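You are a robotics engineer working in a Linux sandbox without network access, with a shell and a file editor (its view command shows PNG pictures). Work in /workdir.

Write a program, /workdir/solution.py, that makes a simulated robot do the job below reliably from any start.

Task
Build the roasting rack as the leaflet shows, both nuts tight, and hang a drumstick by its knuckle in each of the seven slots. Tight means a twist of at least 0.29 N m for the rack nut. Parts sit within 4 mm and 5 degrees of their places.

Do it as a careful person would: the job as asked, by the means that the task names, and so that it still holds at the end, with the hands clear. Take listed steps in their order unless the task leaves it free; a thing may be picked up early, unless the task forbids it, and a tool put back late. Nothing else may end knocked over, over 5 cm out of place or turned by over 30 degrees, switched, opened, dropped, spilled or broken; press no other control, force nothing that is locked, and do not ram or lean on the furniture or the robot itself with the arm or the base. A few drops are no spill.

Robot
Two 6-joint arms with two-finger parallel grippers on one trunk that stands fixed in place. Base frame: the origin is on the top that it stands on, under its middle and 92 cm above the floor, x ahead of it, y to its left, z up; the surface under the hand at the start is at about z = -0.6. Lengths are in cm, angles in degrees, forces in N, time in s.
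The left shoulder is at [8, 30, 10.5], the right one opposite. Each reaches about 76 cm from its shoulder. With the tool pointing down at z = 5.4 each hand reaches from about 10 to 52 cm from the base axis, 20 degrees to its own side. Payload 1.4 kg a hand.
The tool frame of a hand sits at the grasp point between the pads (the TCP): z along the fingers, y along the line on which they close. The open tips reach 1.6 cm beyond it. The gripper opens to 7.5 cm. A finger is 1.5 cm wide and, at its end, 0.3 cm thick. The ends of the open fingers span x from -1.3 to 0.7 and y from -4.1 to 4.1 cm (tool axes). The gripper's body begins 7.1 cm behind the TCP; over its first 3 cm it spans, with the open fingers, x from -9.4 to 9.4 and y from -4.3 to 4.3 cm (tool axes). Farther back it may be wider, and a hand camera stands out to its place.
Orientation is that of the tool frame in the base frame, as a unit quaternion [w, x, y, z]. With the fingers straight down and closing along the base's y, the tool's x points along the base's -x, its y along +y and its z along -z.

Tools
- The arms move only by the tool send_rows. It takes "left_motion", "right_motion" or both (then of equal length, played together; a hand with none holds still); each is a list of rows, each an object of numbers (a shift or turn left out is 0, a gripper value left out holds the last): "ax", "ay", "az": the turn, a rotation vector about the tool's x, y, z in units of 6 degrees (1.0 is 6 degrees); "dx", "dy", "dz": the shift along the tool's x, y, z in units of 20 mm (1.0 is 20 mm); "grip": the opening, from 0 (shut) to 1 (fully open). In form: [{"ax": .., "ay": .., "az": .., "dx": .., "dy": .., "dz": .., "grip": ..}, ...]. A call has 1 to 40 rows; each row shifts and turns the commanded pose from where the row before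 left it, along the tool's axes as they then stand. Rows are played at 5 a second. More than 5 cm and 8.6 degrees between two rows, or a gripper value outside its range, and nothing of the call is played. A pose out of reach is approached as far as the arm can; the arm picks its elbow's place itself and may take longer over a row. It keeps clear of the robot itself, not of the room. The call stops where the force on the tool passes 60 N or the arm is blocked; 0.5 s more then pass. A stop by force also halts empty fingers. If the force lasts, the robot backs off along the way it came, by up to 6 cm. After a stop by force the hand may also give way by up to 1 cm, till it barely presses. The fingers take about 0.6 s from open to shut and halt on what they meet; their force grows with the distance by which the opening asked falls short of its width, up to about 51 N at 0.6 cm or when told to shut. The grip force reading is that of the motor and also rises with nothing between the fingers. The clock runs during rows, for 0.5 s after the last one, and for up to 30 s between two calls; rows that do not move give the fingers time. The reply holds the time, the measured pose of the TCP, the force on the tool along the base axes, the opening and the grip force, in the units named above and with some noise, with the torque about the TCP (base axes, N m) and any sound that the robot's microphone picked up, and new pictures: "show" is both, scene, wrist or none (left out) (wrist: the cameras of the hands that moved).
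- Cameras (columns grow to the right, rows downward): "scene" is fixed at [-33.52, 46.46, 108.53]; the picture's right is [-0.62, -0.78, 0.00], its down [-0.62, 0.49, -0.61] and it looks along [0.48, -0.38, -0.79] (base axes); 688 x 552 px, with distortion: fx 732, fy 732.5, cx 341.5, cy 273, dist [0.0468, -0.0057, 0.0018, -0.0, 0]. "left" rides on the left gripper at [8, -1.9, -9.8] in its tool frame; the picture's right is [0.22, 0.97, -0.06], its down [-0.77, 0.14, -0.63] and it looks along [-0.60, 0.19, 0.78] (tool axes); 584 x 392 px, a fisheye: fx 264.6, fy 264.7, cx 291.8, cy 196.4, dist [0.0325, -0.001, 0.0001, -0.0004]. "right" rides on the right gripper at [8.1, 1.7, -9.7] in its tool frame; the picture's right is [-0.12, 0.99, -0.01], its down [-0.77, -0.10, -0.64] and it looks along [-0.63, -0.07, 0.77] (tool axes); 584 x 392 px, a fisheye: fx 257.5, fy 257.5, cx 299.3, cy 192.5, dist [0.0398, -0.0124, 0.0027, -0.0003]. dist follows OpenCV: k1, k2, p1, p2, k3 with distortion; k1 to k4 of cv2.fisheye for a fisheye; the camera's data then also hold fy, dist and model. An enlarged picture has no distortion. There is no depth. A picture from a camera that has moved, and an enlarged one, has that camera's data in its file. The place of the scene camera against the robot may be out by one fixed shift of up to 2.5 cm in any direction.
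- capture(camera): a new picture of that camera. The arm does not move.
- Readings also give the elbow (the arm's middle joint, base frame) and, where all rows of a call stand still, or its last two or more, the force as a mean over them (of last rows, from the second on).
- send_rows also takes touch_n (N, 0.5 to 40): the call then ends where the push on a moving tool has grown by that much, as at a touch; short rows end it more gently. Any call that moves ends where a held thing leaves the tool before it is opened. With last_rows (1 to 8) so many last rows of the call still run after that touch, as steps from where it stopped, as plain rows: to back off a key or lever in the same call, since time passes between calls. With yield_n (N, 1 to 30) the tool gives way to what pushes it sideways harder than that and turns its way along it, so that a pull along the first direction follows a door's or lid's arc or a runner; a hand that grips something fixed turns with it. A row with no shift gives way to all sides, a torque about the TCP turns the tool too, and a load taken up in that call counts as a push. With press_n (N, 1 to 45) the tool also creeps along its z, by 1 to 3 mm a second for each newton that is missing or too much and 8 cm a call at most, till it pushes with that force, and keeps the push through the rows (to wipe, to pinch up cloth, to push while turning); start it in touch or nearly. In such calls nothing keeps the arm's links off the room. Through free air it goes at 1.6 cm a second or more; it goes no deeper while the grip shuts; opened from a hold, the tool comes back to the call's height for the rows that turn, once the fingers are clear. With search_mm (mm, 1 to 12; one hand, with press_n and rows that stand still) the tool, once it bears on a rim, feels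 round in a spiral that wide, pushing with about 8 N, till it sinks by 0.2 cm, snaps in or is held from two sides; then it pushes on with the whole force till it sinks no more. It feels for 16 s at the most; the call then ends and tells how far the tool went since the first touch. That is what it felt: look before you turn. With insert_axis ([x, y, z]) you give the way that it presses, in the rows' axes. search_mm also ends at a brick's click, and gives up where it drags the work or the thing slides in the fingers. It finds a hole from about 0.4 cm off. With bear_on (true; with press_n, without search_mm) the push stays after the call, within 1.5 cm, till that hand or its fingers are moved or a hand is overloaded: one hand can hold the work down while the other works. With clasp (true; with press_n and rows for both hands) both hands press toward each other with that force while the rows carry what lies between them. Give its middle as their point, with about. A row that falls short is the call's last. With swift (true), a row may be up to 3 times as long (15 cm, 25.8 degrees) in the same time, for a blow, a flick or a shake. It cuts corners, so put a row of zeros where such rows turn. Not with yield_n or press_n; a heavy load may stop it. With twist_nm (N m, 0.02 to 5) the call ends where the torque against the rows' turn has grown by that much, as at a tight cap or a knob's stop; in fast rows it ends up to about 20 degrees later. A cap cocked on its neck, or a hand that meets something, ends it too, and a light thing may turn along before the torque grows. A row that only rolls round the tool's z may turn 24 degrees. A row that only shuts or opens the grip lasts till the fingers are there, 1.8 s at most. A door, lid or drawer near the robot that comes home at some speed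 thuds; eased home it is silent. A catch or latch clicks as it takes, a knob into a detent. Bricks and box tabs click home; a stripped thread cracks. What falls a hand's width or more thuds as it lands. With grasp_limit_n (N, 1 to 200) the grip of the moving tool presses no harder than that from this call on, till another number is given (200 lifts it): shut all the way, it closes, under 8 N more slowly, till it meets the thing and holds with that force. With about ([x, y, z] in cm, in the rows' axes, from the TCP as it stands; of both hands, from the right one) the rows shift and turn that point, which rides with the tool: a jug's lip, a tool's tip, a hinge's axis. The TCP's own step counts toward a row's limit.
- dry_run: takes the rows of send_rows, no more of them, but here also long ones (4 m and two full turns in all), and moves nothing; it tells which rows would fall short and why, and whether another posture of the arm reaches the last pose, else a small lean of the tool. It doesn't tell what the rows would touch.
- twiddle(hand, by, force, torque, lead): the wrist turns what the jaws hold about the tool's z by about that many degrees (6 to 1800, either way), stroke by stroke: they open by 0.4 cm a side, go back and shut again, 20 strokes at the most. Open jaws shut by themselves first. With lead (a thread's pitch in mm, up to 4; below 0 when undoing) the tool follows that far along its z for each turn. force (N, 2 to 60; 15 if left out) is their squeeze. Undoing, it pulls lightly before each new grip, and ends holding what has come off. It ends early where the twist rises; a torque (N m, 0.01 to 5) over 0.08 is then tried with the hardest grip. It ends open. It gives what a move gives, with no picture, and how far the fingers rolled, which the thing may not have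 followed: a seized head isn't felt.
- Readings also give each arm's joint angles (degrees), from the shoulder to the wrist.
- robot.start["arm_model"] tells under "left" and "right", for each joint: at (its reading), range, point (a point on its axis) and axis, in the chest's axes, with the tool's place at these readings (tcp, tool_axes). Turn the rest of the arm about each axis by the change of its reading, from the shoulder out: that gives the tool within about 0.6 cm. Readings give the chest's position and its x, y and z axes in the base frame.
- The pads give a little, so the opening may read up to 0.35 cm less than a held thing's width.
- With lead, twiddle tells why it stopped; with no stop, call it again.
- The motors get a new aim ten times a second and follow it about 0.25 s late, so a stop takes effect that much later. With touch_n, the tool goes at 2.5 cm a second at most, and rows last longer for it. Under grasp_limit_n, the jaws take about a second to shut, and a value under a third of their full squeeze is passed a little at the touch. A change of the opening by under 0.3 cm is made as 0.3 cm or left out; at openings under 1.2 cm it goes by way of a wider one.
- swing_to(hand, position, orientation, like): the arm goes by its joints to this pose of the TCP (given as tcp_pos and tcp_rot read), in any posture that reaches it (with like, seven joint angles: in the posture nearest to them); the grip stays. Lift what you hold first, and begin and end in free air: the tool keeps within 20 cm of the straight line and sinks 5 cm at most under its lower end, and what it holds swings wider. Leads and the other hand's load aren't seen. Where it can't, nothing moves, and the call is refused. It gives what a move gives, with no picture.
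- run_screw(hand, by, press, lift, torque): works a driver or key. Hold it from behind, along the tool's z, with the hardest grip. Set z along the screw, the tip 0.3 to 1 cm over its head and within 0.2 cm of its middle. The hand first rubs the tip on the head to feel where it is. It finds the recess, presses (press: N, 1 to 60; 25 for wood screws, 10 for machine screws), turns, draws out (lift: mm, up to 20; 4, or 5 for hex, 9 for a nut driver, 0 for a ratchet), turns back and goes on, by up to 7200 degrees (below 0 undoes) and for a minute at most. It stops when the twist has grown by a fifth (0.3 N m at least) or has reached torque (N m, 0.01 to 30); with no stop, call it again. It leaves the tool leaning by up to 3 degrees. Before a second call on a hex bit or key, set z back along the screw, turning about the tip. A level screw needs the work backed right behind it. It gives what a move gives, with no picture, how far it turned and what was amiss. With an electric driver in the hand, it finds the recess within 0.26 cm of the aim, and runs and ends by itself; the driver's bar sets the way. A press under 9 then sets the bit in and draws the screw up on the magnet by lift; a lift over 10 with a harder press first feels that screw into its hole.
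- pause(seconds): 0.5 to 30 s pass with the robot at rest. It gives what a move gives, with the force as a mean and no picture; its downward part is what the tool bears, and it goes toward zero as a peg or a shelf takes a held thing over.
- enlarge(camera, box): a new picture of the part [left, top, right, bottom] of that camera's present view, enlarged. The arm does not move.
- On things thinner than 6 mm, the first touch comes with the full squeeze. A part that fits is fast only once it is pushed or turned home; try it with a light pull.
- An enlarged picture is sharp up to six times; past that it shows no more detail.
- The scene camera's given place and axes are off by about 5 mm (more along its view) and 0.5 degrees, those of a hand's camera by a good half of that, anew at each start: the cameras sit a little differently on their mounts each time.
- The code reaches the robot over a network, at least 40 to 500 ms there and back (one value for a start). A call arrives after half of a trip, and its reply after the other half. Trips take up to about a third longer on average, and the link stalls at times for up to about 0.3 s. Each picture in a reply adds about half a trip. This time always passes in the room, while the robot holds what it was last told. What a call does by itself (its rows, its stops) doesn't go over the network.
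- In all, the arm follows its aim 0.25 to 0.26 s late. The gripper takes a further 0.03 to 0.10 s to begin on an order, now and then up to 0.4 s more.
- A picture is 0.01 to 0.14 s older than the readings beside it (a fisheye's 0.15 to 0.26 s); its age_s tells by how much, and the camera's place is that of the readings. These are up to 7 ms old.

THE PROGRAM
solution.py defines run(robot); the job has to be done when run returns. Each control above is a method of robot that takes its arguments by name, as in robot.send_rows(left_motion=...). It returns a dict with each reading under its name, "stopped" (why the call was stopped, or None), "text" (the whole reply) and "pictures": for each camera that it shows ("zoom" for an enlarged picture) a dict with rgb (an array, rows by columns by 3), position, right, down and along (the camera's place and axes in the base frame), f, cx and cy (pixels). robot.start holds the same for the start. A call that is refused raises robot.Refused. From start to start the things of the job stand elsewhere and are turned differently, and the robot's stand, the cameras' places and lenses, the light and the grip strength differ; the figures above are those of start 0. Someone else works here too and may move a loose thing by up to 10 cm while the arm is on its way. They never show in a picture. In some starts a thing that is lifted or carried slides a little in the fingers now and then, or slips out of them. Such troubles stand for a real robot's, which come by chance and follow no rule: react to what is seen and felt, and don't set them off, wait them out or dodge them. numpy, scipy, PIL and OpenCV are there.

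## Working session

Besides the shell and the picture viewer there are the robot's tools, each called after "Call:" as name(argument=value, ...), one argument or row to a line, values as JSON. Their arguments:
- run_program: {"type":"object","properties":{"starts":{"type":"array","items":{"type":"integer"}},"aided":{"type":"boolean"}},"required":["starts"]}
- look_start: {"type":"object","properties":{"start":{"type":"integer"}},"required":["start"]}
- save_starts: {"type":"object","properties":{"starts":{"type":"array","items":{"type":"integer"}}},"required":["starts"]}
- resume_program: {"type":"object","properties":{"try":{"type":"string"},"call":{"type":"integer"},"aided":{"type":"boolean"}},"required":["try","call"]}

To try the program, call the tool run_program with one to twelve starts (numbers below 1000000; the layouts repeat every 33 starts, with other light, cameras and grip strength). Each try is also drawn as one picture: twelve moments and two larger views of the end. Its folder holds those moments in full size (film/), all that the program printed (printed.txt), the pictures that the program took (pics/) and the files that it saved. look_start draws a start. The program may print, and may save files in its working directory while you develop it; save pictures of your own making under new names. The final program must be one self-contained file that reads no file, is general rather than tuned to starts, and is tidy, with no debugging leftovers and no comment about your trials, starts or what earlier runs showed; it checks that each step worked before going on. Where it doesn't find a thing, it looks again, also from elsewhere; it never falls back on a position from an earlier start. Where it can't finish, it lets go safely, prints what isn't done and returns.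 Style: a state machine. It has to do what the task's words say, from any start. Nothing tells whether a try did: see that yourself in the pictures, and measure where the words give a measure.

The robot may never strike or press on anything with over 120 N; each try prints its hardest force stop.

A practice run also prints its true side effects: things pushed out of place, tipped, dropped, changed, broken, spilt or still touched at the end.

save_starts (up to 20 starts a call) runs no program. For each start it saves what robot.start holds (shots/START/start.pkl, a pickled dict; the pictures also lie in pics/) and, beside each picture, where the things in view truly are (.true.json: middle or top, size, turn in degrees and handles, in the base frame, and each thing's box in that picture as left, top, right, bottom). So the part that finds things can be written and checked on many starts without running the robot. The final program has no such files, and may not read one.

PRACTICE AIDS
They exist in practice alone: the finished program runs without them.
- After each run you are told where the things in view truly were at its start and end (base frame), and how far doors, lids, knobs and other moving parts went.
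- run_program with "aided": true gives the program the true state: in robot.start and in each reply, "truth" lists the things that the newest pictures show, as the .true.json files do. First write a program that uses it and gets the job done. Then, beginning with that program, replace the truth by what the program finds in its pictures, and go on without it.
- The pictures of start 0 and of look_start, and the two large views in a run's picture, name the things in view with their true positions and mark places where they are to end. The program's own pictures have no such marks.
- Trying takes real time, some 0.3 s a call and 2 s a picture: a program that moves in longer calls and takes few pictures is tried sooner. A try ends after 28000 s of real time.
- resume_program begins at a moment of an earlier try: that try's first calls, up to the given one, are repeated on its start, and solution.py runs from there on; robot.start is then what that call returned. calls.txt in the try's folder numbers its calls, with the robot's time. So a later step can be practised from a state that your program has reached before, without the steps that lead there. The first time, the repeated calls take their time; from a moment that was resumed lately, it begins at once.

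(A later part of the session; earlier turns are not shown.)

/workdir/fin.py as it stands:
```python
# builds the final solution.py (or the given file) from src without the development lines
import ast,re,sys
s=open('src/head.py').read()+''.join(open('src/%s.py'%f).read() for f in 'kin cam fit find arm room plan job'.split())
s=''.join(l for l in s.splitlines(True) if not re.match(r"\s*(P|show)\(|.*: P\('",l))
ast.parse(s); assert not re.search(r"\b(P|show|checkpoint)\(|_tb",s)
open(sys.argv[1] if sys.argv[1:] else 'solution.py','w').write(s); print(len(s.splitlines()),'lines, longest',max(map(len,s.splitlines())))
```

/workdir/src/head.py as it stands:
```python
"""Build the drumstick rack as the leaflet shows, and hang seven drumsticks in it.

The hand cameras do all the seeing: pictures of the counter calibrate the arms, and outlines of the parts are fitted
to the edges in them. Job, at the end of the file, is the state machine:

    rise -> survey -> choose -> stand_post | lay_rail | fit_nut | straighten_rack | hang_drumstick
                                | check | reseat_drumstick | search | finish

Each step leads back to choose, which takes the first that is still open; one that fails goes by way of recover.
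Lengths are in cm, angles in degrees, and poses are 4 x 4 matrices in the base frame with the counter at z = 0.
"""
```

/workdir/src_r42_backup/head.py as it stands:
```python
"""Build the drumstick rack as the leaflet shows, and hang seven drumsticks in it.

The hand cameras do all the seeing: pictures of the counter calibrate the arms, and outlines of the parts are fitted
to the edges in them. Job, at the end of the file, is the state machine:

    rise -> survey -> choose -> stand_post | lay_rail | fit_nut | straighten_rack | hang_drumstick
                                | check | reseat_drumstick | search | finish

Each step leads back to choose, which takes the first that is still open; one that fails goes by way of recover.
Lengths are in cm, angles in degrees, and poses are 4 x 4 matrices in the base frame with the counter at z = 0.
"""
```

```bash
cd /workdir; grep -v "cand\|time \|STATE choose\|fast\|wrench" runs/044_start174/out.txt | cut -c1-170 | head -60; python fin.py
```

```text
[0] STATE rise
[0] STATE fit_nut
[0] fetch nut [ 35.6  -14.09   0.84] right 1.99 z [ 0.    0.34 -0.94]
[4]   fit1 nut [ 35.35 -13.3    0.9 ] d [-0.25  0.8   0.07] [-0. -0. -0.] sup 1.00 0.57 40 L
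[10] miss [-0.   -0.15 -0.07] [ 1.2 -0.1  0. ] sag [ 0.18 -0.32  0.24 -0.4  -0.05  0.04]
[11] open -0.05 26.40
[12] stroke -220 -330 0.34 [ 0.34  0.   -0.94 -8.37  0.    1.74]
[18]   fit2 nut [ 22.87 -27.4   18.15] d [-0.03  0.06  0.02] [ 0.07  0.82 -0.05] sup 0.85 0.56 116 LLLL
[18]   fit3 rail [ 19.73 -15.05  14.85] d [ 0.14  0.06 -0.01] [ 0.16 -0.36  0.73] sup 0.77 0.44 333 LLLL
[18]   fit4 stud [ 22.77 -27.4    0.37] d [-0.06 -0.11 -0.04] [ 0. -0.  0.] sup 0.80 0.50 80 LL
[18]   fit5 stud [ 22.73 -27.43   0.37] d [-0.04 -0.04 -0.  ] [ 0. -0.  0.] sup 1.00 0.50 40 L
[25] above [ 0.03 -0.01  0.41] sag [-0.38 -0.31 -0.07  0.    0.16  0.63]
[27] below [ 0.11 -0.06  0.03] [-0.2  1.7  7.2]
[28] circled [ 0.12  0.03 -0.  ] [0.2 0.4 6.1]
[29] circled [ 0.17  0.11 -0.06] [ 0.5 -0.4  5.7]
[30] circled [ 0.17  0.   -0.06] [ 0.5 -0.2  6. ]
[32] peck [ 0.21 -0.14  0.  ] [ 0.18 -0.1   0.44]
[34] below [ 0.05 -0.2  -0.47] [0.9 0.3 1.4]
[35] pushed [-0.02 -0.1  -0.56] [ 1.2 -0.8  0.4]
[37]   fit6 nut [ 22.63 -27.6   15.64] d [-0.05  0.03 -0.03] [ 0.02  1.92 -0.02] sup 0.82 0.53 61 LL
[45] braced [-0.04  0.08 -0.32] [ 0.6 -0.3  3.5]
[49]   fit7 nut [ 22.7  -27.69  15.54] d [ 0.07 -0.21  0.11] [0. 0. 0.] sup 0.84 0.47 88 LL
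[56]   fit8 nut [ 22.69 -27.74  15.52] d [-0.01 -0.05  0.12] [0. 0. 0.] sup 0.86 0.52 88 LL
[62]   fit9 nut [ 22.69 -27.77  15.49] d [ 0.   -0.03  0.11] [0. 0. 0.] sup 0.89 0.52 88 LL
[68]   fit10 nut [ 22.71 -27.84  15.45] d [ 0.01 -0.07  0.11] [0. 0. 0.] sup 0.88 0.51 88 LL
[74]   fit11 nut [ 22.69 -27.88  15.43] d [-0.02 -0.04  0.11] [0. 0. 0.] sup 0.92 0.53 88 LL
[80]   fit12 nut [ 22.7  -27.89  15.41] d [ 0.01 -0.    0.12] [ 0.  0. -0.] sup 0.88 0.52 88 LL
[88]   fit13 nut [ 22.68 -27.89  15.37] d [-0.03 -0.    0.1 ] [0. 0. 0.] sup 0.88 0.52 88 LL
[95]   fit14 nut [ 22.67 -27.86  15.35] d [-0.01  0.03  0.11] [0. 0. 0.] sup 0.90 0.54 88 LL
[101]   fit15 nut [ 22.66 -27.85  15.32] d [-0.01  0.01  0.1 ] [0. 0. 0.] sup 0.89 0.55 88 LL
[107]   fit16 nut [ 22.62 -27.77  15.3 ] d [-0.03  0.07  0.12] [0. 0. 0.] sup 0.91 0.55 88 LL
[113]   fit17 nut [ 22.64 -27.76  15.25] d [0.01 0.01 0.09] [ 0.  0. -0.] sup 0.87 0.50 86 LL
[120]   fit18 nut [ 22.63 -27.79  15.22] d [-0.   -0.03  0.09] [-0.  0. -0.] sup 0.88 0.51 88 LL
[126]   fit19 nut [ 22.64 -27.83  15.2 ] d [ 0.01 -0.04  0.09] [ 0.  0. -0.] sup 0.89 0.56 88 LL
[132]   fit20 nut [ 22.64 -27.82  15.17] d [-0.    0.01  0.1 ] [0. 0. 0.] sup 0.91 0.55 88 LL
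[139]   fit21 nut [ 22.59 -27.73  15.13] d [-0.05  0.09  0.08] [-0.  0.  0.] sup 0.89 0.51 90 LL
[146]   fit22 nut [ 22.63 -27.77  15.09] d [ 0.04 -0.05  0.07] [ 0.  0. -0.] sup 0.89 0.50 88 LL
[159]   fit23 nut [ 22.71 -27.92  15.06] d [ 0.08 -0.14  0.07] [0. 0. 0.] sup 0.85 0.53 88 LL
[172]   fit24 nut [ 22.69 -27.9   15.03] d [-0.02  0.02  0.07] [0. 0. 0.] sup 0.89 0.53 88 LL
[186]   fit25 nut [ 22.71 -27.98  15.  ] d [ 0.03 -0.08  0.06] [ 0.  0. -0.] sup 0.88 0.52 88 LL
[199]   fit26 nut [ 22.72 -27.97  14.97] d [0.01 0.01 0.06] [0. 0. 0.] sup 0.88 0.51 88 LL
[211]   fit27 nut [ 22.62 -27.6   14.98] d [-0.1   0.37  0.09] [-0.  0.  0.] sup 0.90 0.53 88 LL
[224]   fit28 nut [ 22.62 -27.57  14.92] d [-0.    0.03  0.06] [-0.  0.  0.] sup 0.91 0.53 88 LL
[240] STATE check
2451 lines, longest 151
```

```bash
cd /workdir && ls && wc -l src/*.py solution.py
```

```text
a_.py
b.sh
ba.py
cal.py
creep.py
creep2.py
dev.py
drop.py
dry.py
dry.sh
ds.py
ed.py
falls.py
feas.py
fin.py
fv.py
gl.py
hg.py
ins.py
jq.py
lag.py
lay.py
lean.py
left.py
lg.sh
lim.py
lim2.py
mem.py
mkds.py
mont.py
ne.py
off.py
pc.py
pics
plot.py
rel.py
rl.py
rl2.py
rs.py
runs
sfm.py
shots
snd.py
solution.py
src
src_ctx10_backup
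src_ctx11_backup
src_ctx12_backup
src_ctx13_backup
src_ctx5_backup
src_ctx7_backup
src_ctx8_backup
src_ctx9_backup
src_r42_backup
start0
sup.py
t_br.py
t_fall.py
t_hold.py
t_k.py
t_n.py
t_post.py
t_rs.py
t_sk.py
t_tmp.py
t_tmp2.py
tf.py
tf.sh
tl.py
tl2.py
tru.py
v.py
   234 src/arm.py
   328 src/cam.py
    21 src/cam0.py
    42 src/dv.py
    36 src/e1.py
    27 src/e10.py
    54 src/e11.py
    18 src/e12.py
    54 src/e13.py
    23 src/e14.py
    43 src/e2.py
    34 src/e3.py
    41 src/e4.py
    29 src/e5.py
    26 src/e6.py
    31 src/e7.py
    11 src/e8.py
    37 src/e9.py
   159 src/find.py
   195 src/fit.py
    24 src/h1.py
    32 src/h2.py
    29 src/h3.py
    15 src/h4.py
     2 src/h5.py
    20 src/h6.py
    11 src/head.py
   921 src/job.py
   130 src/kin.py
   271 src/plan.py
    19 src/rec.py
   232 src/room.py
  2451 solution.py
  5600 total
```

```bash
cd /workdir && grep -n "needed" src/job.py | head -20; grep -n "def " src/job.py
```

```text
83:    def check_hold(self, arm, views, needed=0.45):
88:        if not self.grips(arm) or fit.support <= needed and not knuckle:
90:        if fit.support > needed:
17:    def __init__(self, part):
25:    def __init__(self, robot):
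33:    def holder(self):
36:    def park(self, arm):
40:    def travel(self, arm, q):
44:    def go_to(self, arm, target):
47:    def inspect(self, points, side, reach, margin):
57:    def move_rack(self, change):
62:    def track(self, part, views, spread, centre=None, shape=None, guess=None):
79:    def grips(self, arm):
83:    def check_hold(self, arm, views, needed=0.45):
93:    def check_swing(self, arm, views):
107:    def past_rack(self, views, but=None):
112:    def past_load(self, arm, views):
116:    def close_in(self, plan):
132:    def close_in_on_rail(self, plan):
143:    def seize(self, plan, by):
163:    def fetch(self, plan, by):
176:    def let_go(self, arm, part, place):
184:    def put_back(self, arm):
189:    def lose(self, part):
195:    def enter(self, arm, meeting, measure, lookouts, points, press, depth):
199:        def aim(height, aside=0):
202:        def misses():
205:        def sight():
208:        def line_up():
229:        def sinks(aside, radii):
242:        def pecks(spot):
273:    def __init__(self, robot):
279:    def run(self):
295:    def rise(self):
308:    def outlooks(arm):
311:    def scan(self):
320:    def survey(self):
344:    def look_round(self, centre, reach=32, margin=17):
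348:    def adopt(self, views, kind, near=None):
350:        def credit(fit):
379:    def in_tray(self, point):
382:    def floor_under(self, point):
386:    def search(self):
401:    def find_hanging(self, part, views):
414:    def choose(self):
432:    def candidates(self, kind):
438:    def free_seats(self, kind, seats):
441:    def take(self, plan, by):
451:    def ease(self, plan, replan, enough):
476:    def stand_post(self):
479:        def plan_for(post, x):
490:        def over_floor(height):
493:        def short():
511:    def lay_rail(self):
515:        def plan_anew():
534:    def fit_nut(self):
542:        def plan_for(nut, end):
571:    def start_nut(self, arm, post, high, low):
576:        def on_stud(yaw, height=0.0):
579:        def measure(views):
593:    def brace(self, helper, spot):
609:    def round_nut(self, nut, yaw, press=0.0):
613:    def screw(self, arm, nut, grasp, high, low, turns, press):
635:    def wrench(self, arm, nut, grasp, yaw, low, press):
653:    def straighten_rack(self):
674:    def rack_lean(self):
684:    def hang_drumstick(self):
711:    def bring_upright(self, arm, slot):
742:    def lean_over(self, arm, lean):
751:    def over_slot(self, arm, tool, slot, out, up):
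758:    def sight_knuckle(arm):
761:    def set_down_knuckle(self, arm, tool, slot, up):
776:    def place_of(self, drumstick):
779:    def misfit(self, drumstick):
784:    def askew(self):
789:    def outward(self, drumstick):
793:    def reseat_drumstick(self):
810:    def check(self):
833:    def find_rack(self, base, views):
835:        def guesses():
846:    def find_fitted(self, part, views):
858:    def find_slant(self, part, views):
865:    def recover(self):
901:    def in_order(self, part):
906:    def finish(self):
920:def run(robot):
```

```bash
cd /workdir && sed -n 1,300p src/job.py
```

```text
# ----------------------------------------------------------------- handling
SQUEEZE, EMPTY = {"post": 200, "rail": 200, "nut": 25, "knuckle": 2, "drumstick": 4}, 0.5
LOOSE_PINCH, CARRYING_PINCH = 2.8, 5.5
ENDS, RAIL_TOP, STUD_TOP = (SOCKET_X, -SOCKET_X), SOCKET_FLOOR + POST_SHOULDER + RAIL_THICKNESS, SOCKET_FLOOR + POST_LENGTH
# How far a part may be from where it is thought to be: as it lies, in the fingers, and in the rack.
LYING = {"post": (0.25, 0.25, 0.02, 0.1, 0.1, 8), "rail": (0.25, 0.25, 0.03, 0.1, 0.1, 1), "nut": (0.25, 0.25, 0.02, 0, 0, 0),
         "drumstick": (0.25, 0.25, 0.05, 0.5, 0.5, 3)}
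HELD = {"post": (0.06, 0.04, 0.06, 0.3, 0.7, 0.3), "rail": (0.1, 0.05, 0.1, 0.5, 2, 0.5), "nut": (0.08, 0.05, 0.08, 0.5, 2, 0.5),
        "drumstick": (0.2, 0.05, 0.2, 3, 6, 0), "knuckle": (0.06, 0.03, 0.06, 0.5, 1, 0.5)}
BUILT = {"tray": (0.2, 0.2, 0.01, 0, 0, 0.7), "post": (0.15, 0.15, 0.1, 0.5, 0.5, 1), "rail": (0.25, 0.25, 0.02, 0.4, 0.4, 1),
         "nut": (0.15, 0.15, 0.06, 0, 0, 0), "drumstick": (0.2, 0.2, 0.03, 1, 1, 0)}


class Lost(Trouble):
    def __init__(self, part):
        super().__init__(f"the {part.kind} is not where it was")
        self.part = part


class Hands:
    """Looking at, taking and setting down parts."""

    def __init__(self, robot):
        self.calibration = Calibration(robot.start)
        self.arms = [Arm(robot, hand, self.calibration) for hand in SIDE]
        self.arms[0].other, self.arms[1].other = self.arms[::-1]
        self.room = Room(self.arms)
        self.tray = self.rail = self.scale = None
        self.grippy, self.firm_pinch = False, 4.5

    def holder(self):
        return next((arm for arm in self.arms if arm.load), None)

    def park(self, arm):
        if norm(arm.rest - arm.aim) > 1:
            arm.sweep(self.room.route(arm, arm.rest))

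    def travel(self, arm, q):
        self.park(arm.other)
        arm.sweep(self.room.route(arm, q))

    def go_to(self, arm, target):
        self.travel(arm, arm.nearest(target[None])[0])

    def inspect(self, points, side, reach, margin):
        """A wide and an enlarged picture of some points, from about that side, by the hand that can take them best."""
        target = np.reshape(points, (-1, 3)).mean(0)
        choices = [c for arm in self.arms for c in self.room.viewpoints(arm, target, side, reach)]
        if not choices:
            return []
        _, arm, q = min(choices, key=lambda c: c[0])
        self.travel(arm, q)
        return [arm.glance(), arm.look(points, margin)]

    def move_rack(self, change):
        for part in self.room.parts:
            if part.seat is not None:
                part.T = change @ part.T

    def track(self, part, views, spread, centre=None, shape=None, guess=None):
        """Find a part anew near its place; with the tray or the fitted rail, the whole rack goes along."""
        guess = part.T if guess is None else guess
        frame = pose(p=corners_of(part.shape(), guess, self.scale).mean(0) if centre is None else centre)
        if part is self.rail:
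            covers = [p.corners() for p in self.room.fitted("nut") + self.room.fitted("drumstick")]
            views = [view.without(covers) for view in views]
        fit = refit(OUTLINES[shape or part.shape()], views, guess, self.scale, frame, spread)
        taken = any(norm((other.T - fit.T)[:3, 3]) < 0.8 for other in self.room.all(part.kind) if other is not part)
        if taken or fit.support < max(0.6 - 0.05 * part.unseen, 0.45):
            part.unseen += 1
            raise Lost(part)
        if part.seat == 0:
            level = [pose(turn(Z, heading(T[:3, 0])), T[:3, 3] * (1, 1, 0)) for T in (fit.T, part.T)]
            self.move_rack(level[0] @ inv(level[1]))
        part.T = fit.T

    def grips(self, arm):
        """Whether the fingers stand as far apart as what they should hold is wide."""
        return -0.35 < arm.opening - WIDTHS[arm.by] * self.scale < 0.3

    def check_hold(self, arm, views, needed=0.45):
        """Find the hand's load anew in its pictures; a knuckle, which may show poorly, keeps its last place if need be."""
        tool, knuckle = arm.tool(), arm.by == "knuckle"
        fit = refit(OUTLINES[arm.by], [view.carried(tool) for view in views], tool @ (arm.hold if knuckle else arm.grasped),
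                    self.scale, tool @ pose(p=0.7 * Z), HELD[arm.by], (5, 1, 5, 1, 5, 1))
        if not self.grips(arm) or fit.support <= needed and not knuckle:
            raise Trouble(f"the {arm.by} is not in the fingers as it should be")
        if fit.support > needed:
            arm.hold = inv(tool) @ fit.T

    def check_swing(self, arm, views):
        """Find how a drumstick hangs from its knuckle; tells whether it shows well."""
        if not self.grips(arm):
            raise Trouble("the knuckle is not in the fingers as it should be")
        tool, views = arm.tool(), self.past_rack(views)
        T = swung(views[0], tool @ pose(p=(-0.1, 0, 0.75)), self.scale)
        pivot = T @ pose(p=KNUCKLE_MIDDLE * self.scale * Z)
        for _ in range(2):
            fit = Fit(OUTLINES["drumstick"], views, T, self.scale, pivot, HELD["drumstick"])
            T = fit.T
        show(fit, fit.guess)
        arm.hold = inv(tool) @ (T if fit.support > 0.4 else dangle(tool, arm.grasped))
        return fit.support > 0.4

    def past_rack(self, views, but=None):
        """The views without what the fitted rail and the hanging drumsticks, but for a given one, hide below it."""
        covers = [corners_of(p.kind, p.T, self.scale * np.array([1.1, 1.1, 1])) for p in self.room.fitted("drumstick") if p is not but]
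        return [view.without(covers + [p.corners() for p in self.room.fitted("rail")], self.rail.T[2, 3] - 0.1) for view in views]

    def past_load(self, arm, views):
        """The views without what the hand's load hides in them."""
        return [view.without([corners_of(arm.load.kind, view.tool @ arm.hold, self.scale)]) for view in views]

    def close_in(self, plan):
        """Look at a part from close by, and bring the open fingers round it."""
        arm, part, spread = plan.arm, plan.part, LYING[plan.part.kind]
        expected = part.points()
        view = arm.look(part.corners(), 3)
        self.track(part, self.past_rack([view]) if part.seat is None else [view], np.maximum(spread, (0, 0, 2 * view.doubt, 0, 0, 0)))
        if norm(part.points() - expected).max() > 1.2:
            raise Trouble(f"the {part.kind} has moved")
        if part.kind == "rail":
            arm.slide(shifted(part.T @ plan.grasp, 1.7 * Z))
            self.track(part, [arm.glance()], spread)
            arm.creep(shifted(part.T @ plan.grasp, 1.7 * Z))
        elif norm(part.points() - expected).max() > 0.4:
            arm.slide(before(part, part.T @ plan.grasp))
        arm.slide(part.T @ plan.grasp, 0.7)

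    def close_in_on_rail(self, plan):
        """Bring the open fingers round a hanging knuckle by stages, measuring it against the rail at each."""
        arm, part, rail = plan.arm, plan.part, self.rail
        for height in (1.7, 0.4):
            views, on_rail = [arm.glance(), arm.look(part.T[:3, 3], 4)], inv(rail.T) @ part.T
            self.track(rail, views, np.maximum(BUILT["rail"], (0, 0, 0.1, 0, 0, 0)), part.T[:3, 3])
            part.T = rail.T @ pose(p=on_rail[:3, 3] * (1, 1, 0))
            self.track(part, views[1:], (0.08, 0.08, 0, 0, 0, 0))
            arm.slide(shifted(part.T @ plan.grasp, height * Z), 0.5)
            arm.creep(shifted(part.T @ plan.grasp, height * Z), within=0.12)

    def seize(self, plan, by):
        """Take hold of a part; the pads centre it and draw it square."""
        arm, part = plan.arm, plan.part
        P('fetch', by, part.T[:3, 3], arm.hand, float(plan.merit), 'z', (part.T @ plan.grasp)[:3, 2])
        hanging = part.shape() == "knuckle"
        arm.grip((HANGING_SPAN if hanging else SPANS[by]) * self.scale)
        self.go_to(arm, before(part, part.T @ plan.grasp))
        (self.close_in_on_rail if hanging else self.close_in)(plan)
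        arm.creep(part.T @ plan.grasp)
        P('miss', (inv(part.T @ plan.grasp) @ arm.tool())[:3, 3], arm.force, 'sag', arm.sag)
        if part.kind == "drumstick":
            arm.pinch(WIDTHS[by] * self.scale, SQUEEZE[by] if part.seat is None else CARRYING_PINCH)
        else:
            arm.grip(0, SQUEEZE[by] if part.seat is None else 10)
        P('open', arm.opening - WIDTHS[by] * self.scale, arm.grip_force)
        off, arm.by = inv(arm.tool()) @ part.T @ plan.grasp, by
        arm.hold = arm.grasped = pose(turn(turn_of(off) * Y), off[:3, 3] * (1, 0, 1)) @ inv(plan.grasp)
        if not self.grips(arm):
            raise Trouble(f"the fingers have missed the {by}")

    def fetch(self, plan, by):
        """Take a part and lift it; a drumstick is first raised in a light pinch, in which its knuckle can turn."""
        self.seize(plan, by)
        arm, plan.arm.load = plan.arm, plan.part
        plan.part.homes.append(plan.part.T)
        rises = raising(self.room, plan.part, by)
        arm.lift = shifted(arm.tool(), np.vstack([rises, rises[-1] + np.outer(np.arange(1, 8), 0.6 * Z)]))
        if len(rises) > 1:
            arm.follow(arm.lift[1:-7], give=60)
        if by == "knuckle":
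            arm.grip(0, LOOSE_PINCH if self.grippy else self.firm_pinch)
        arm.follow(arm.lift[-7:], give=60)

    def let_go(self, arm, part, place):
        """Take the push off, open the fingers and draw back from a part, which should then rest at this place."""
        part.T = place
        arm.send([arm.q])
        arm.grip((HANGING_SPAN if arm.by == "knuckle" else SPANS[arm.by]) * self.scale, 5 if part.kind == "drumstick" else 200)
        arm.load = None
        arm.slide(before(part, arm.tool()), 0.7, give=40)

    def put_back(self, arm):
        self.go_to(arm, arm.lift[-1])
        arm.follow(arm.lift[::-1], give=60)
        self.let_go(arm, arm.load, arm.load.homes[-1])

    def lose(self, part):
        if part in self.room.parts:
            self.room.parts.remove(part)
            self.room.missing.append(part)
            part.seat, part.turns, part.twists = 0 if part is self.tray else None, 0, []

    def enter(self, arm, meeting, measure, lookouts, points, press, depth):
        """Press these points of the load on a rim, at the measured place and then round it, till they sink in so deep.

        meeting() is the load's pose on the rim, and the lookouts are poses in its frame; measure(views) finds the rim anew."""
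        def aim(height, aside=0):
            return shifted(meeting(), height * Z + aside) @ inv(arm.hold)

        def misses():
            return apply(arm.tool() @ arm.hold, points) - apply(meeting(), points)

        def sight():
            return [arm.glance(), arm.look([apply(T, points) for T in (meeting(), arm.tool() @ arm.hold)], 3)]

        def line_up():
            """Hover over the rim; tells whether the load stays clear of it, which it may not if it has slid in the fingers."""
            views = []
            for lookout in lookouts:
                self.go_to(arm, meeting() @ lookout @ inv(arm.hold))
                views += sight()
            self.check_hold(arm, views)
            measure(self.past_load(arm, views))
            arm.slide(aim(0.6), 0.4)
            for _ in range(3):
                arm.creep(aim(0.4), apply(arm.hold, points), 0.06)
                measure(self.past_load(arm, sight()))
                P('above', misses().ravel(), 'sag', arm.sag)
                if misses()[:, 2].min() > 0.62:
                    return False
                if norm(misses()[:, :2]).max() < 0.1:
                    break
            if norm(misses()[:, :2]).max() > 0.45:
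                raise Trouble(f"the {arm.load.kind} does not get over its place")
            return True

        def sinks(aside, radii):
            arm.bear(aim(-0.2, aside), press - 0.2)
            for radius in radii:
                if radius:
                    arm.circle(aim(-0.2, aside), radius, press - 0.2)
                P('circled' if radius else 'below', misses().ravel(), arm.force)
                if misses()[:, 2].mean() < -0.8 * depth:
                    arm.follow([aim(-press, aside)] * 2)
                    P('pushed', misses().ravel(), arm.force)
                if misses()[:, 2].max() < -depth:
                    return True
            return False

        def pecks(spot):
            arm.slide(aim(0.6, spot), 0.3)
            arm.creep(aim(0.4, spot), apply(arm.hold, points), 0.07, 3)
            P('peck', spot, misses().ravel())
            return sinks(spot, (0, 0.3))

        for reach in (0.25, 0.4, 0.17, 0.3):
            spots = ring(reach, 6, 0)[[0, 3, 1, 4, 2, 5]] @ turn(Z, self.room.random.uniform(0, 360))
            if not line_up():
                arm.grasped, arm.sag = arm.hold, np.zeros(6)
            elif sinks(0, (0, 0.25, 0.4, 0.6)) or any(map(pecks, spots)):
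                return
            arm.grasped = shifted(arm.grasped, -max(misses()[:, 2].min() - 0.1, 0) * arm.tool()[2, :3])
            arm.slide(aim(2), 0.5, give=40)
            arm.hold = arm.grasped
        raise Trouble(f"the {arm.load.kind} does not go in")


# ------------------------------------------------------------------ the job
# Angles of the right arm from which its camera looks over the counter; the left arm mirrors them.
SURVEY = np.array([(3, -8, 82, 84, 0, 0), (22, -12, 84, 86, -25, 60), (8, -5, 79, 86, 20, -100), (20, -12, 88, 76, 0, 20),
                   (30, 0, 74, 86, -25, 110), (38, 5, 69, 86, 25, -50), (48, 15, 59, 76, -10, 30), (55, -5, 83, 82, -30, -20),
                   (50, 12, 62, 86, 10, -112), (65, 12, 64, 86, -25, 85)], float)
COUNTS = {"rail": 1, "drumstick": 7, "post": 2, "nut": 2}
SINKING_PER_TURN, FREE_TURNS = 0.085, 4.5
MOST_STEPS, MOST_TROUBLES, MOST_SEARCHES, MOST_RESEATS = 300, 30, 6, 8


class Job(Hands):
    """The state machine: each state is a method that returns the name of the next one."""

    def __init__(self, robot):
        super().__init__(robot)
        self.mirages, self.troubles = [], []
        self.part, self.searches, self.faults = None, 0, (Trouble, ValueError, robot.Refused)
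        self.straight = self.checked = False

    def run(self):
        state = "rise"
        for _ in range(MOST_STEPS):
            P('STATE', state); self.state = state; checkpoint(state, self)
            if state == "finish" or len(self.troubles) > MOST_TROUBLES:
                break
            try:
                state = getattr(self, state)()
            except self.faults as trouble:
                print(f"{state}: {trouble}")
                P('TROUBLE', state, trouble, _tb.format_exc() * (not isinstance(trouble, Trouble)))
                self.troubles.append(trouble)
                state = "recover"
        self.finish()

    # Finding the parts
    def rise(self):
        """Lift the hands to where their cameras can look over the counter."""
        shares = np.arange(1, 11) / 10
        self.arms[0].grip(1.1)
        for arm in self.arms:
            T = arm.tool()
```

```bash
cd /workdir && sed -n 410,660p src/job.py
```

```text
                return True
        part.seat = None
        return False

    def choose(self):
        """The leaflet's next step."""
        if self.room.missing:
            return "search"
        if self.room.loose("post"):
            return "stand_post"
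        if self.room.loose("rail"):
            return "lay_rail"
        if not all(nut.tight() for nut in self.room.all("nut")):
            return "fit_nut"
        if not self.straight:
            return "straighten_rack"
        if self.room.loose("drumstick"):
            return "hang_drumstick"
        if not self.checked:
            return "check"
        return "reseat_drumstick" if self.askew() else "finish"

    def candidates(self, kind):
        """The arms and the parts among which to choose: just the one that is held, if there is one."""
        if self.holder() and self.holder().load.kind != kind:
            self.put_back(self.holder())
        return ([self.holder()], [self.holder().load]) if self.holder() else (self.arms, self.room.loose(kind))

    def free_seats(self, kind, seats):
        return [seat for seat in seats if seat not in [p.seat for p in self.room.all(kind)]]

    def take(self, plan, by):
        """Settle on a plan and get its part into the hand, unless it is in the rack."""
        self.part, self.checked = plan.part, False
        if plan.merit < HOPELESS:
            self.mirages.append(plan.part.T[:3, 3])
            raise Trouble(f"no hand can move the {plan.part.kind}")
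        if not plan.arm.load and plan.part.seat is None:
            self.fetch(plan, by)
        return plan.arm, plan.part, plan.goal

    def ease(self, plan, replan, enough):
        """Where a plan's merit is not enough, carry its part to where replan() does better; tells whether it did."""
        part, start, onward = plan.part, plan.part.T, []
        if plan.merit > enough or self.holder() or part.seat is not None or part.shifts > 3:
            return False
        stops = stopovers(self.room, part, self.tray)
        for part.T in stops:
            onward.append(replan().merit)
        part.T, better = start, np.greater(onward, plan.merit + 0.25)
        if not better.any():
            return False
        worth = (np.interp(onward, (-13, -8, -1, enough + 0.6), (-3.5, -1.5, -1, enough + 0.6)) - 0.03 * norm((stops - self.tray.T)[:, :2, 3]))[better]
        carry = best(plan_carry(self.room, arm, part, stops[better], 4, worth - worth.max()) for arm in self.arms)
        P('ease', part.kind, float(plan.merit), float(max(onward)), float(carry.merit), carry.goal[:3, 3], carry.goal[:3, 2])
        if carry.merit < max(plan.merit, HOPELESS):
            return False
        arm, _, stop = self.take(carry, part.kind)
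        part.shifts += 1
        self.go_to(arm, shifted(stop, 4 * Z) @ inv(arm.hold))
        self.check_hold(arm, [arm.glance()])
        arm.slide(shifted(stop, -0.3 * Z) @ inv(arm.hold), 0.5)
        self.let_go(arm, part, stop)
        return True

    # Building the rack
    def stand_post(self):
        tray, depth, (arms, posts) = self.tray, SOCKET_TOP - SOCKET_FLOOR, self.candidates("post")

        def plan_for(post, x):
            goals = tray.at(x, 0, SOCKET_FLOOR) @ pose(turn(Z, range(0, 360, 90)))
            return best(plan_carry(self.room, arm, post, goals, 5) for arm in arms)

        plan = best(share_out([[plan_for(post, x) for x in self.free_seats("post", ENDS)] for post in posts]))
        seat = inv(tray.T) @ plan.goal
        end = math.copysign(SOCKET_X, seat[0, 3])
        if self.ease(plan, lambda: plan_for(plan.part, end), -0.3):
            return "choose"
        arm, post, _ = self.take(plan, "post")

        def over_floor(height):
            return shifted(tray.T @ seat, height * self.scale * Z)

        def short():
            return (arm.tool() @ arm.hold - over_floor(0))[2, 3]

        self.enter(arm, lambda: over_floor(depth), lambda views: self.track(tray, views, BUILT["tray"], over_floor(depth)[:3, 3]),
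                   pose(p=np.outer((4.5, 2.5), Z)), [(0, 0, 0)], 1.1, 0.63)
        arm.slide(over_floor(-1.1) @ inv(arm.hold), 0.4)
        if short() > 0.3:
            arm.circle(over_floor(short() - 0.2) @ inv(arm.hold), 0.3, 1.1)
            arm.slide(over_floor(-1.1) @ inv(arm.hold), 0.4)
        P('home', (inv(over_floor(0)) @ arm.tool() @ arm.hold)[:3, 3], arm.force)
        left = short()
        if left > depth / 2:
            raise Trouble("the post does not go home")
        post.seat = end
        self.let_go(arm, post, over_floor(0))
        self.track(post, [arm.look(post.points())], BUILT["post"], post.T[:3, 3])
        return "check" if left > 0.35 else "choose"

    def lay_rail(self):
        """Lay the rail on the studs with its four slots to the front, if need be by way of a rest across the tray."""
        tray, holes, (arms, _) = self.tray, np.outer(ENDS, X * self.scale), self.candidates("rail")

        def plan_anew():
            return best(plan_carry(self.room, arm, self.rail, tray.at(0, 0, RAIL_TOP)[None], 3.5) for arm in arms)

        plan = plan_anew()
        if self.ease(plan, plan_anew, 0.1):
            return "choose"
        arm, rail, _ = self.take(plan, "rail")
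        self.enter(arm, lambda: tray.at(0, 0, STUD_TOP + RAIL_THICKNESS), lambda views: self.track(tray, views, BUILT["tray"], shape="frame"),
                   [pose(p=2 * Z)], holes, 0.9, 0.5)
        arm.slide(tray.at(0, 0, RAIL_TOP - 0.5) @ inv(arm.hold), 0.3)
        P('home', (apply(arm.tool() @ arm.hold, holes) - apply(tray.at(0, 0, RAIL_TOP), holes)).ravel(), arm.force)
        self.let_go(arm, rail, tray.at(0, 0, RAIL_TOP))
        self.track(rail, [arm.look(rail.points())], (0.2, 0.2, 0.1, 1, 1, 1))
        P('rail', (inv(tray.T) @ rail.T)[:3, 3] / self.scale, turn_of(inv(tray.T) @ rail.T))
        if norm(apply(rail.T, holes) - apply(tray.at(0, 0, RAIL_TOP), holes)).max() > 0.7:
            raise Trouble("the rail is not on both studs")
        rail.seat, rail.T = 0, tray.at(0, 0, RAIL_TOP)
        return "choose"

    def fit_nut(self):
        """Set a nut on its stud, or go on with one that is not tight yet, and turn it till it resists.

        Where the hand that brings it leaves no room for the other to brace the rack, they may swap roles for the last turns."""
        begun = [nut for nut in self.room.fitted("nut") if not nut.tight()][:1]
        (arms, loose), ends = self.candidates("nut"), [nut.seat for nut in begun] or self.free_seats("nut", ENDS)
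        ways = {(arm, end): [turning(self.room, arm, self.rail, end, lean) for lean in range(5, 36, 5)] for arm in arms for end in ends}

        def plan_for(nut, end):
            return best(plan_nut(self.room, arm, nut, ways[arm, end]) for arm in arms)

        plan = share_out([[plan_for(nut, end) for nut in begun or loose] for end in ends])[0]
        if self.ease(plan, lambda: plan_for(plan.part, plan.goal.end), 0):
            return "choose"
        arm, nut, (_, end, grasp, high, low, brace) = self.take(plan, "nut")
        P('stroke', high, low, grasp[0, 2], None if brace is None else brace[:3, 2:].T.ravel())
        turns = FREE_TURNS * self.scale - 0.5 if arm.load and brace is None else 12
        helper, (high, low) = arm.other, heading(self.rail.T[:3, 0]) + (high, low)
        if arm.load:
            self.start_nut(arm, next(p for p in self.room.all("post") if p.seat == end), high, low)
        else:
            arm.by = "nut"
            arm.grip(SPANS["nut"] * self.scale)
            self.go_to(arm, before(nut, self.round_nut(nut, low) @ grasp))
            self.track(nut, [arm.glance(), arm.look(nut.points(), 3)], BUILT["nut"])
            arm.slide(self.round_nut(nut, low) @ grasp, 0.7)
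        braced = brace is not None and nut.failures < 3 and self.brace(helper, self.rail.T @ brace)
        self.screw(arm, nut, grasp, high, low, turns, (1.0 if braced else 2.6) + 0.5 * min(len(nut.twists), 2))
        arm.grip(SPANS["nut"] * self.scale)
        if braced:
            helper.slide(shifted(helper.tool(), 3 * Z), 0.7, give=40)
            self.park(helper)
        arm.slide(before(nut, arm.tool()), give=40)
        if (nut.turns > 12 or len(nut.twists) > 9) and not nut.tight():
            raise Trouble("the nut does not get tight")
        return "check"

    def start_nut(self, arm, post, high, low):
        """Measure the stud from two sides, set the nut on it, see that it sits square and give it a first turn."""
        nut = arm.load
        arm.hold = arm.grasped = arm.grasped @ pose(turn(Z, heading(inv(arm.grasped)[:3, 1]) - 90))

        def on_stud(yaw, height=0.0):
            return pose(turn(Z, yaw), post.at(0, 0, POST_LENGTH)[:3, 3] + height * Z)

        def measure(views):
            if (arm.tool() @ arm.hold - on_stud(0))[2, 3] > 1.2:
                self.track(self.rail, views, BUILT["rail"], on_stud(0)[:3, 3])
                post.T = self.rail.at(post.seat, 0, SOCKET_FLOOR - RAIL_TOP)
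                self.track(post, views[1::2], (0.12, 0.12, 0.05, 0, 0, 0), shape="stud")
                self.track(post, views[-1:], (0.1, 0.1, 0.01, 0, 0, 0), shape="stud")

        self.enter(arm, lambda: on_stud(high), measure, pose(turn(Z, (max(low - high, -90), 0)), 1.9 * Z), [(0, 0, 0)], 0.8, 0.28)
        self.check_hold(arm, [arm.glance(), arm.look(on_stud(0)[:3, 3], 3)], 0.6)
        if (arm.tool() @ arm.hold)[2, 2] < math.cos(math.radians(10)) or (arm.tool() @ arm.hold - on_stud(0))[2, 3] > -0.2:
            raise Trouble("the nut has given way in the fingers instead of going on its stud")
        arm.follow(on_stud(np.linspace(high, low, 20), -0.9) @ inv(arm.hold))
        nut.seat, nut.T, nut.turns, arm.load = post.seat, on_stud(0, -0.65), (high - low) / 360, None

    def brace(self, helper, spot):
        """Bear on the rack with a hand's fingertips, so that it can't turn with a nut; tells whether there was a way."""
        helper.grip(BRACING_SPAN)
        try:
            way = self.room.route(helper, helper.nearest(shifted(spot, 3 * Z)[None])[0])
        except Trouble:
            P('NO BRACE')
            return False
        helper.sweep(way)
        helper.glance()
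        helper.slide(shifted(spot, 0.5 * Z), 0.7)
        helper.creep(shifted(spot, 0.4 * Z), within=0.15)
        helper.bear(spot, 1.5)
        P('braced', (helper.tool() - spot)[:3, 3], helper.force)
        return True

    def round_nut(self, nut, yaw, press=0.0):
        """Frames on a fitted nut's axis, a little above the rail."""
        return pose(turn(Z, yaw), (*nut.T[:2, 3], self.rail.at(nut.seat, 0, 0.4)[2, 3] - press))

    def screw(self, arm, nut, grasp, high, low, turns, press):
        """Run a nut down by so many turns at most: lightly and fast at first, then with a firm grip, feeling the twist."""
        yaws = np.linspace(high, low, 2 + int((high - low) / 15))
        for _ in range(int(turns * 360 / (high - low))):
            arm.grip(SPANS["nut"] * self.scale)
            arm.follow(self.round_nut(nut, yaws[-2::-1]) @ grasp, swift=True)
            nut.T[2, 3] = self.rail.at(nut.seat, 0, max(0.6 - SINKING_PER_TURN * nut.turns, 0))[2, 3]
            self.track(nut, [arm.glance(), arm.look(nut.points(), 3)], BUILT["nut"])
            arm.creep(self.round_nut(nut, high) @ grasp, within=0.12)
            firm = nut.turns > FREE_TURNS * self.scale
            arm.grip(0, 200 if firm else 12)
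            if not self.grips(arm):
                raise Trouble("the fingers have missed the nut")
            nut.turns += (high - low) / 360
            if not firm:
                arm.follow(self.round_nut(nut, yaws[1:], 0.4) @ grasp, swift=True)
                arm.idle_twists.append(arm.torque[2])
                P('fast', arm.opening, arm.force, arm.torque)
            elif (twist := self.wrench(arm, nut, grasp, high, low, press)) > 0.2:
                nut.twists.append(twist)
                break

    def wrench(self, arm, nut, grasp, yaw, low, press):
        """One firm stroke that bears down on the rack; it ends where the twist, which it gives, is enough or grows no more."""
        twists = [0.0, 0.0]
        arm.slide(self.round_nut(nut, yaw, press) @ grasp, 0.5)
        while yaw > low:
            yaw = max(yaw - np.interp(max(twists[-3:]), (0.05, 0.1, 0.3), (10 if nut.twists else 24, 10, 3)), low)
            arm.follow([self.round_nut(nut, yaw, press) @ grasp] * 2, swift=True)
            twists.append(arm.torque[2] - np.median(arm.idle_twists[-30:]))
            if max(twists) < 0.06:
                arm.idle_twists.append(arm.torque[2])
            steady = np.convolve(twists, (0.5, 0.5), "valid")
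            slipping = twists[-1] < max(twists) - 0.1 or steady[-3:].max() < steady[:-3].max(initial=0) + 0.02
            if steady[-1] > TWIST_AIM or steady.max() > 0.2 and slipping:
                break
        P('wrench', float(nut.turns), np.array(twists[2:]), float(np.median(arm.idle_twists[-30:])), arm.opening, arm.force, arm.other.hand, arm.reply[arm.other.hand + '_wrist_force'])
        arm.send([arm.q])
        return steady.max()

    def straighten_rack(self):
        """Rock the rail back once, which levers the posts' feet to the front of their sockets.

        The rack then can't lean under the front row, whose drumsticks would glide out of slots that slope."""
        rail, back = self.rail, self.tray.T[:3, 1]
        rail.shifts, upright = rail.shifts + 1, -self.rack_lean() * back
        plan = best(plan_carry(self.room, arm, rail, shifted(rail.T, upright + back)[None], 0) for arm in self.arms)
        self.straight = plan.merit < HOPELESS or rail.shifts > 3
```

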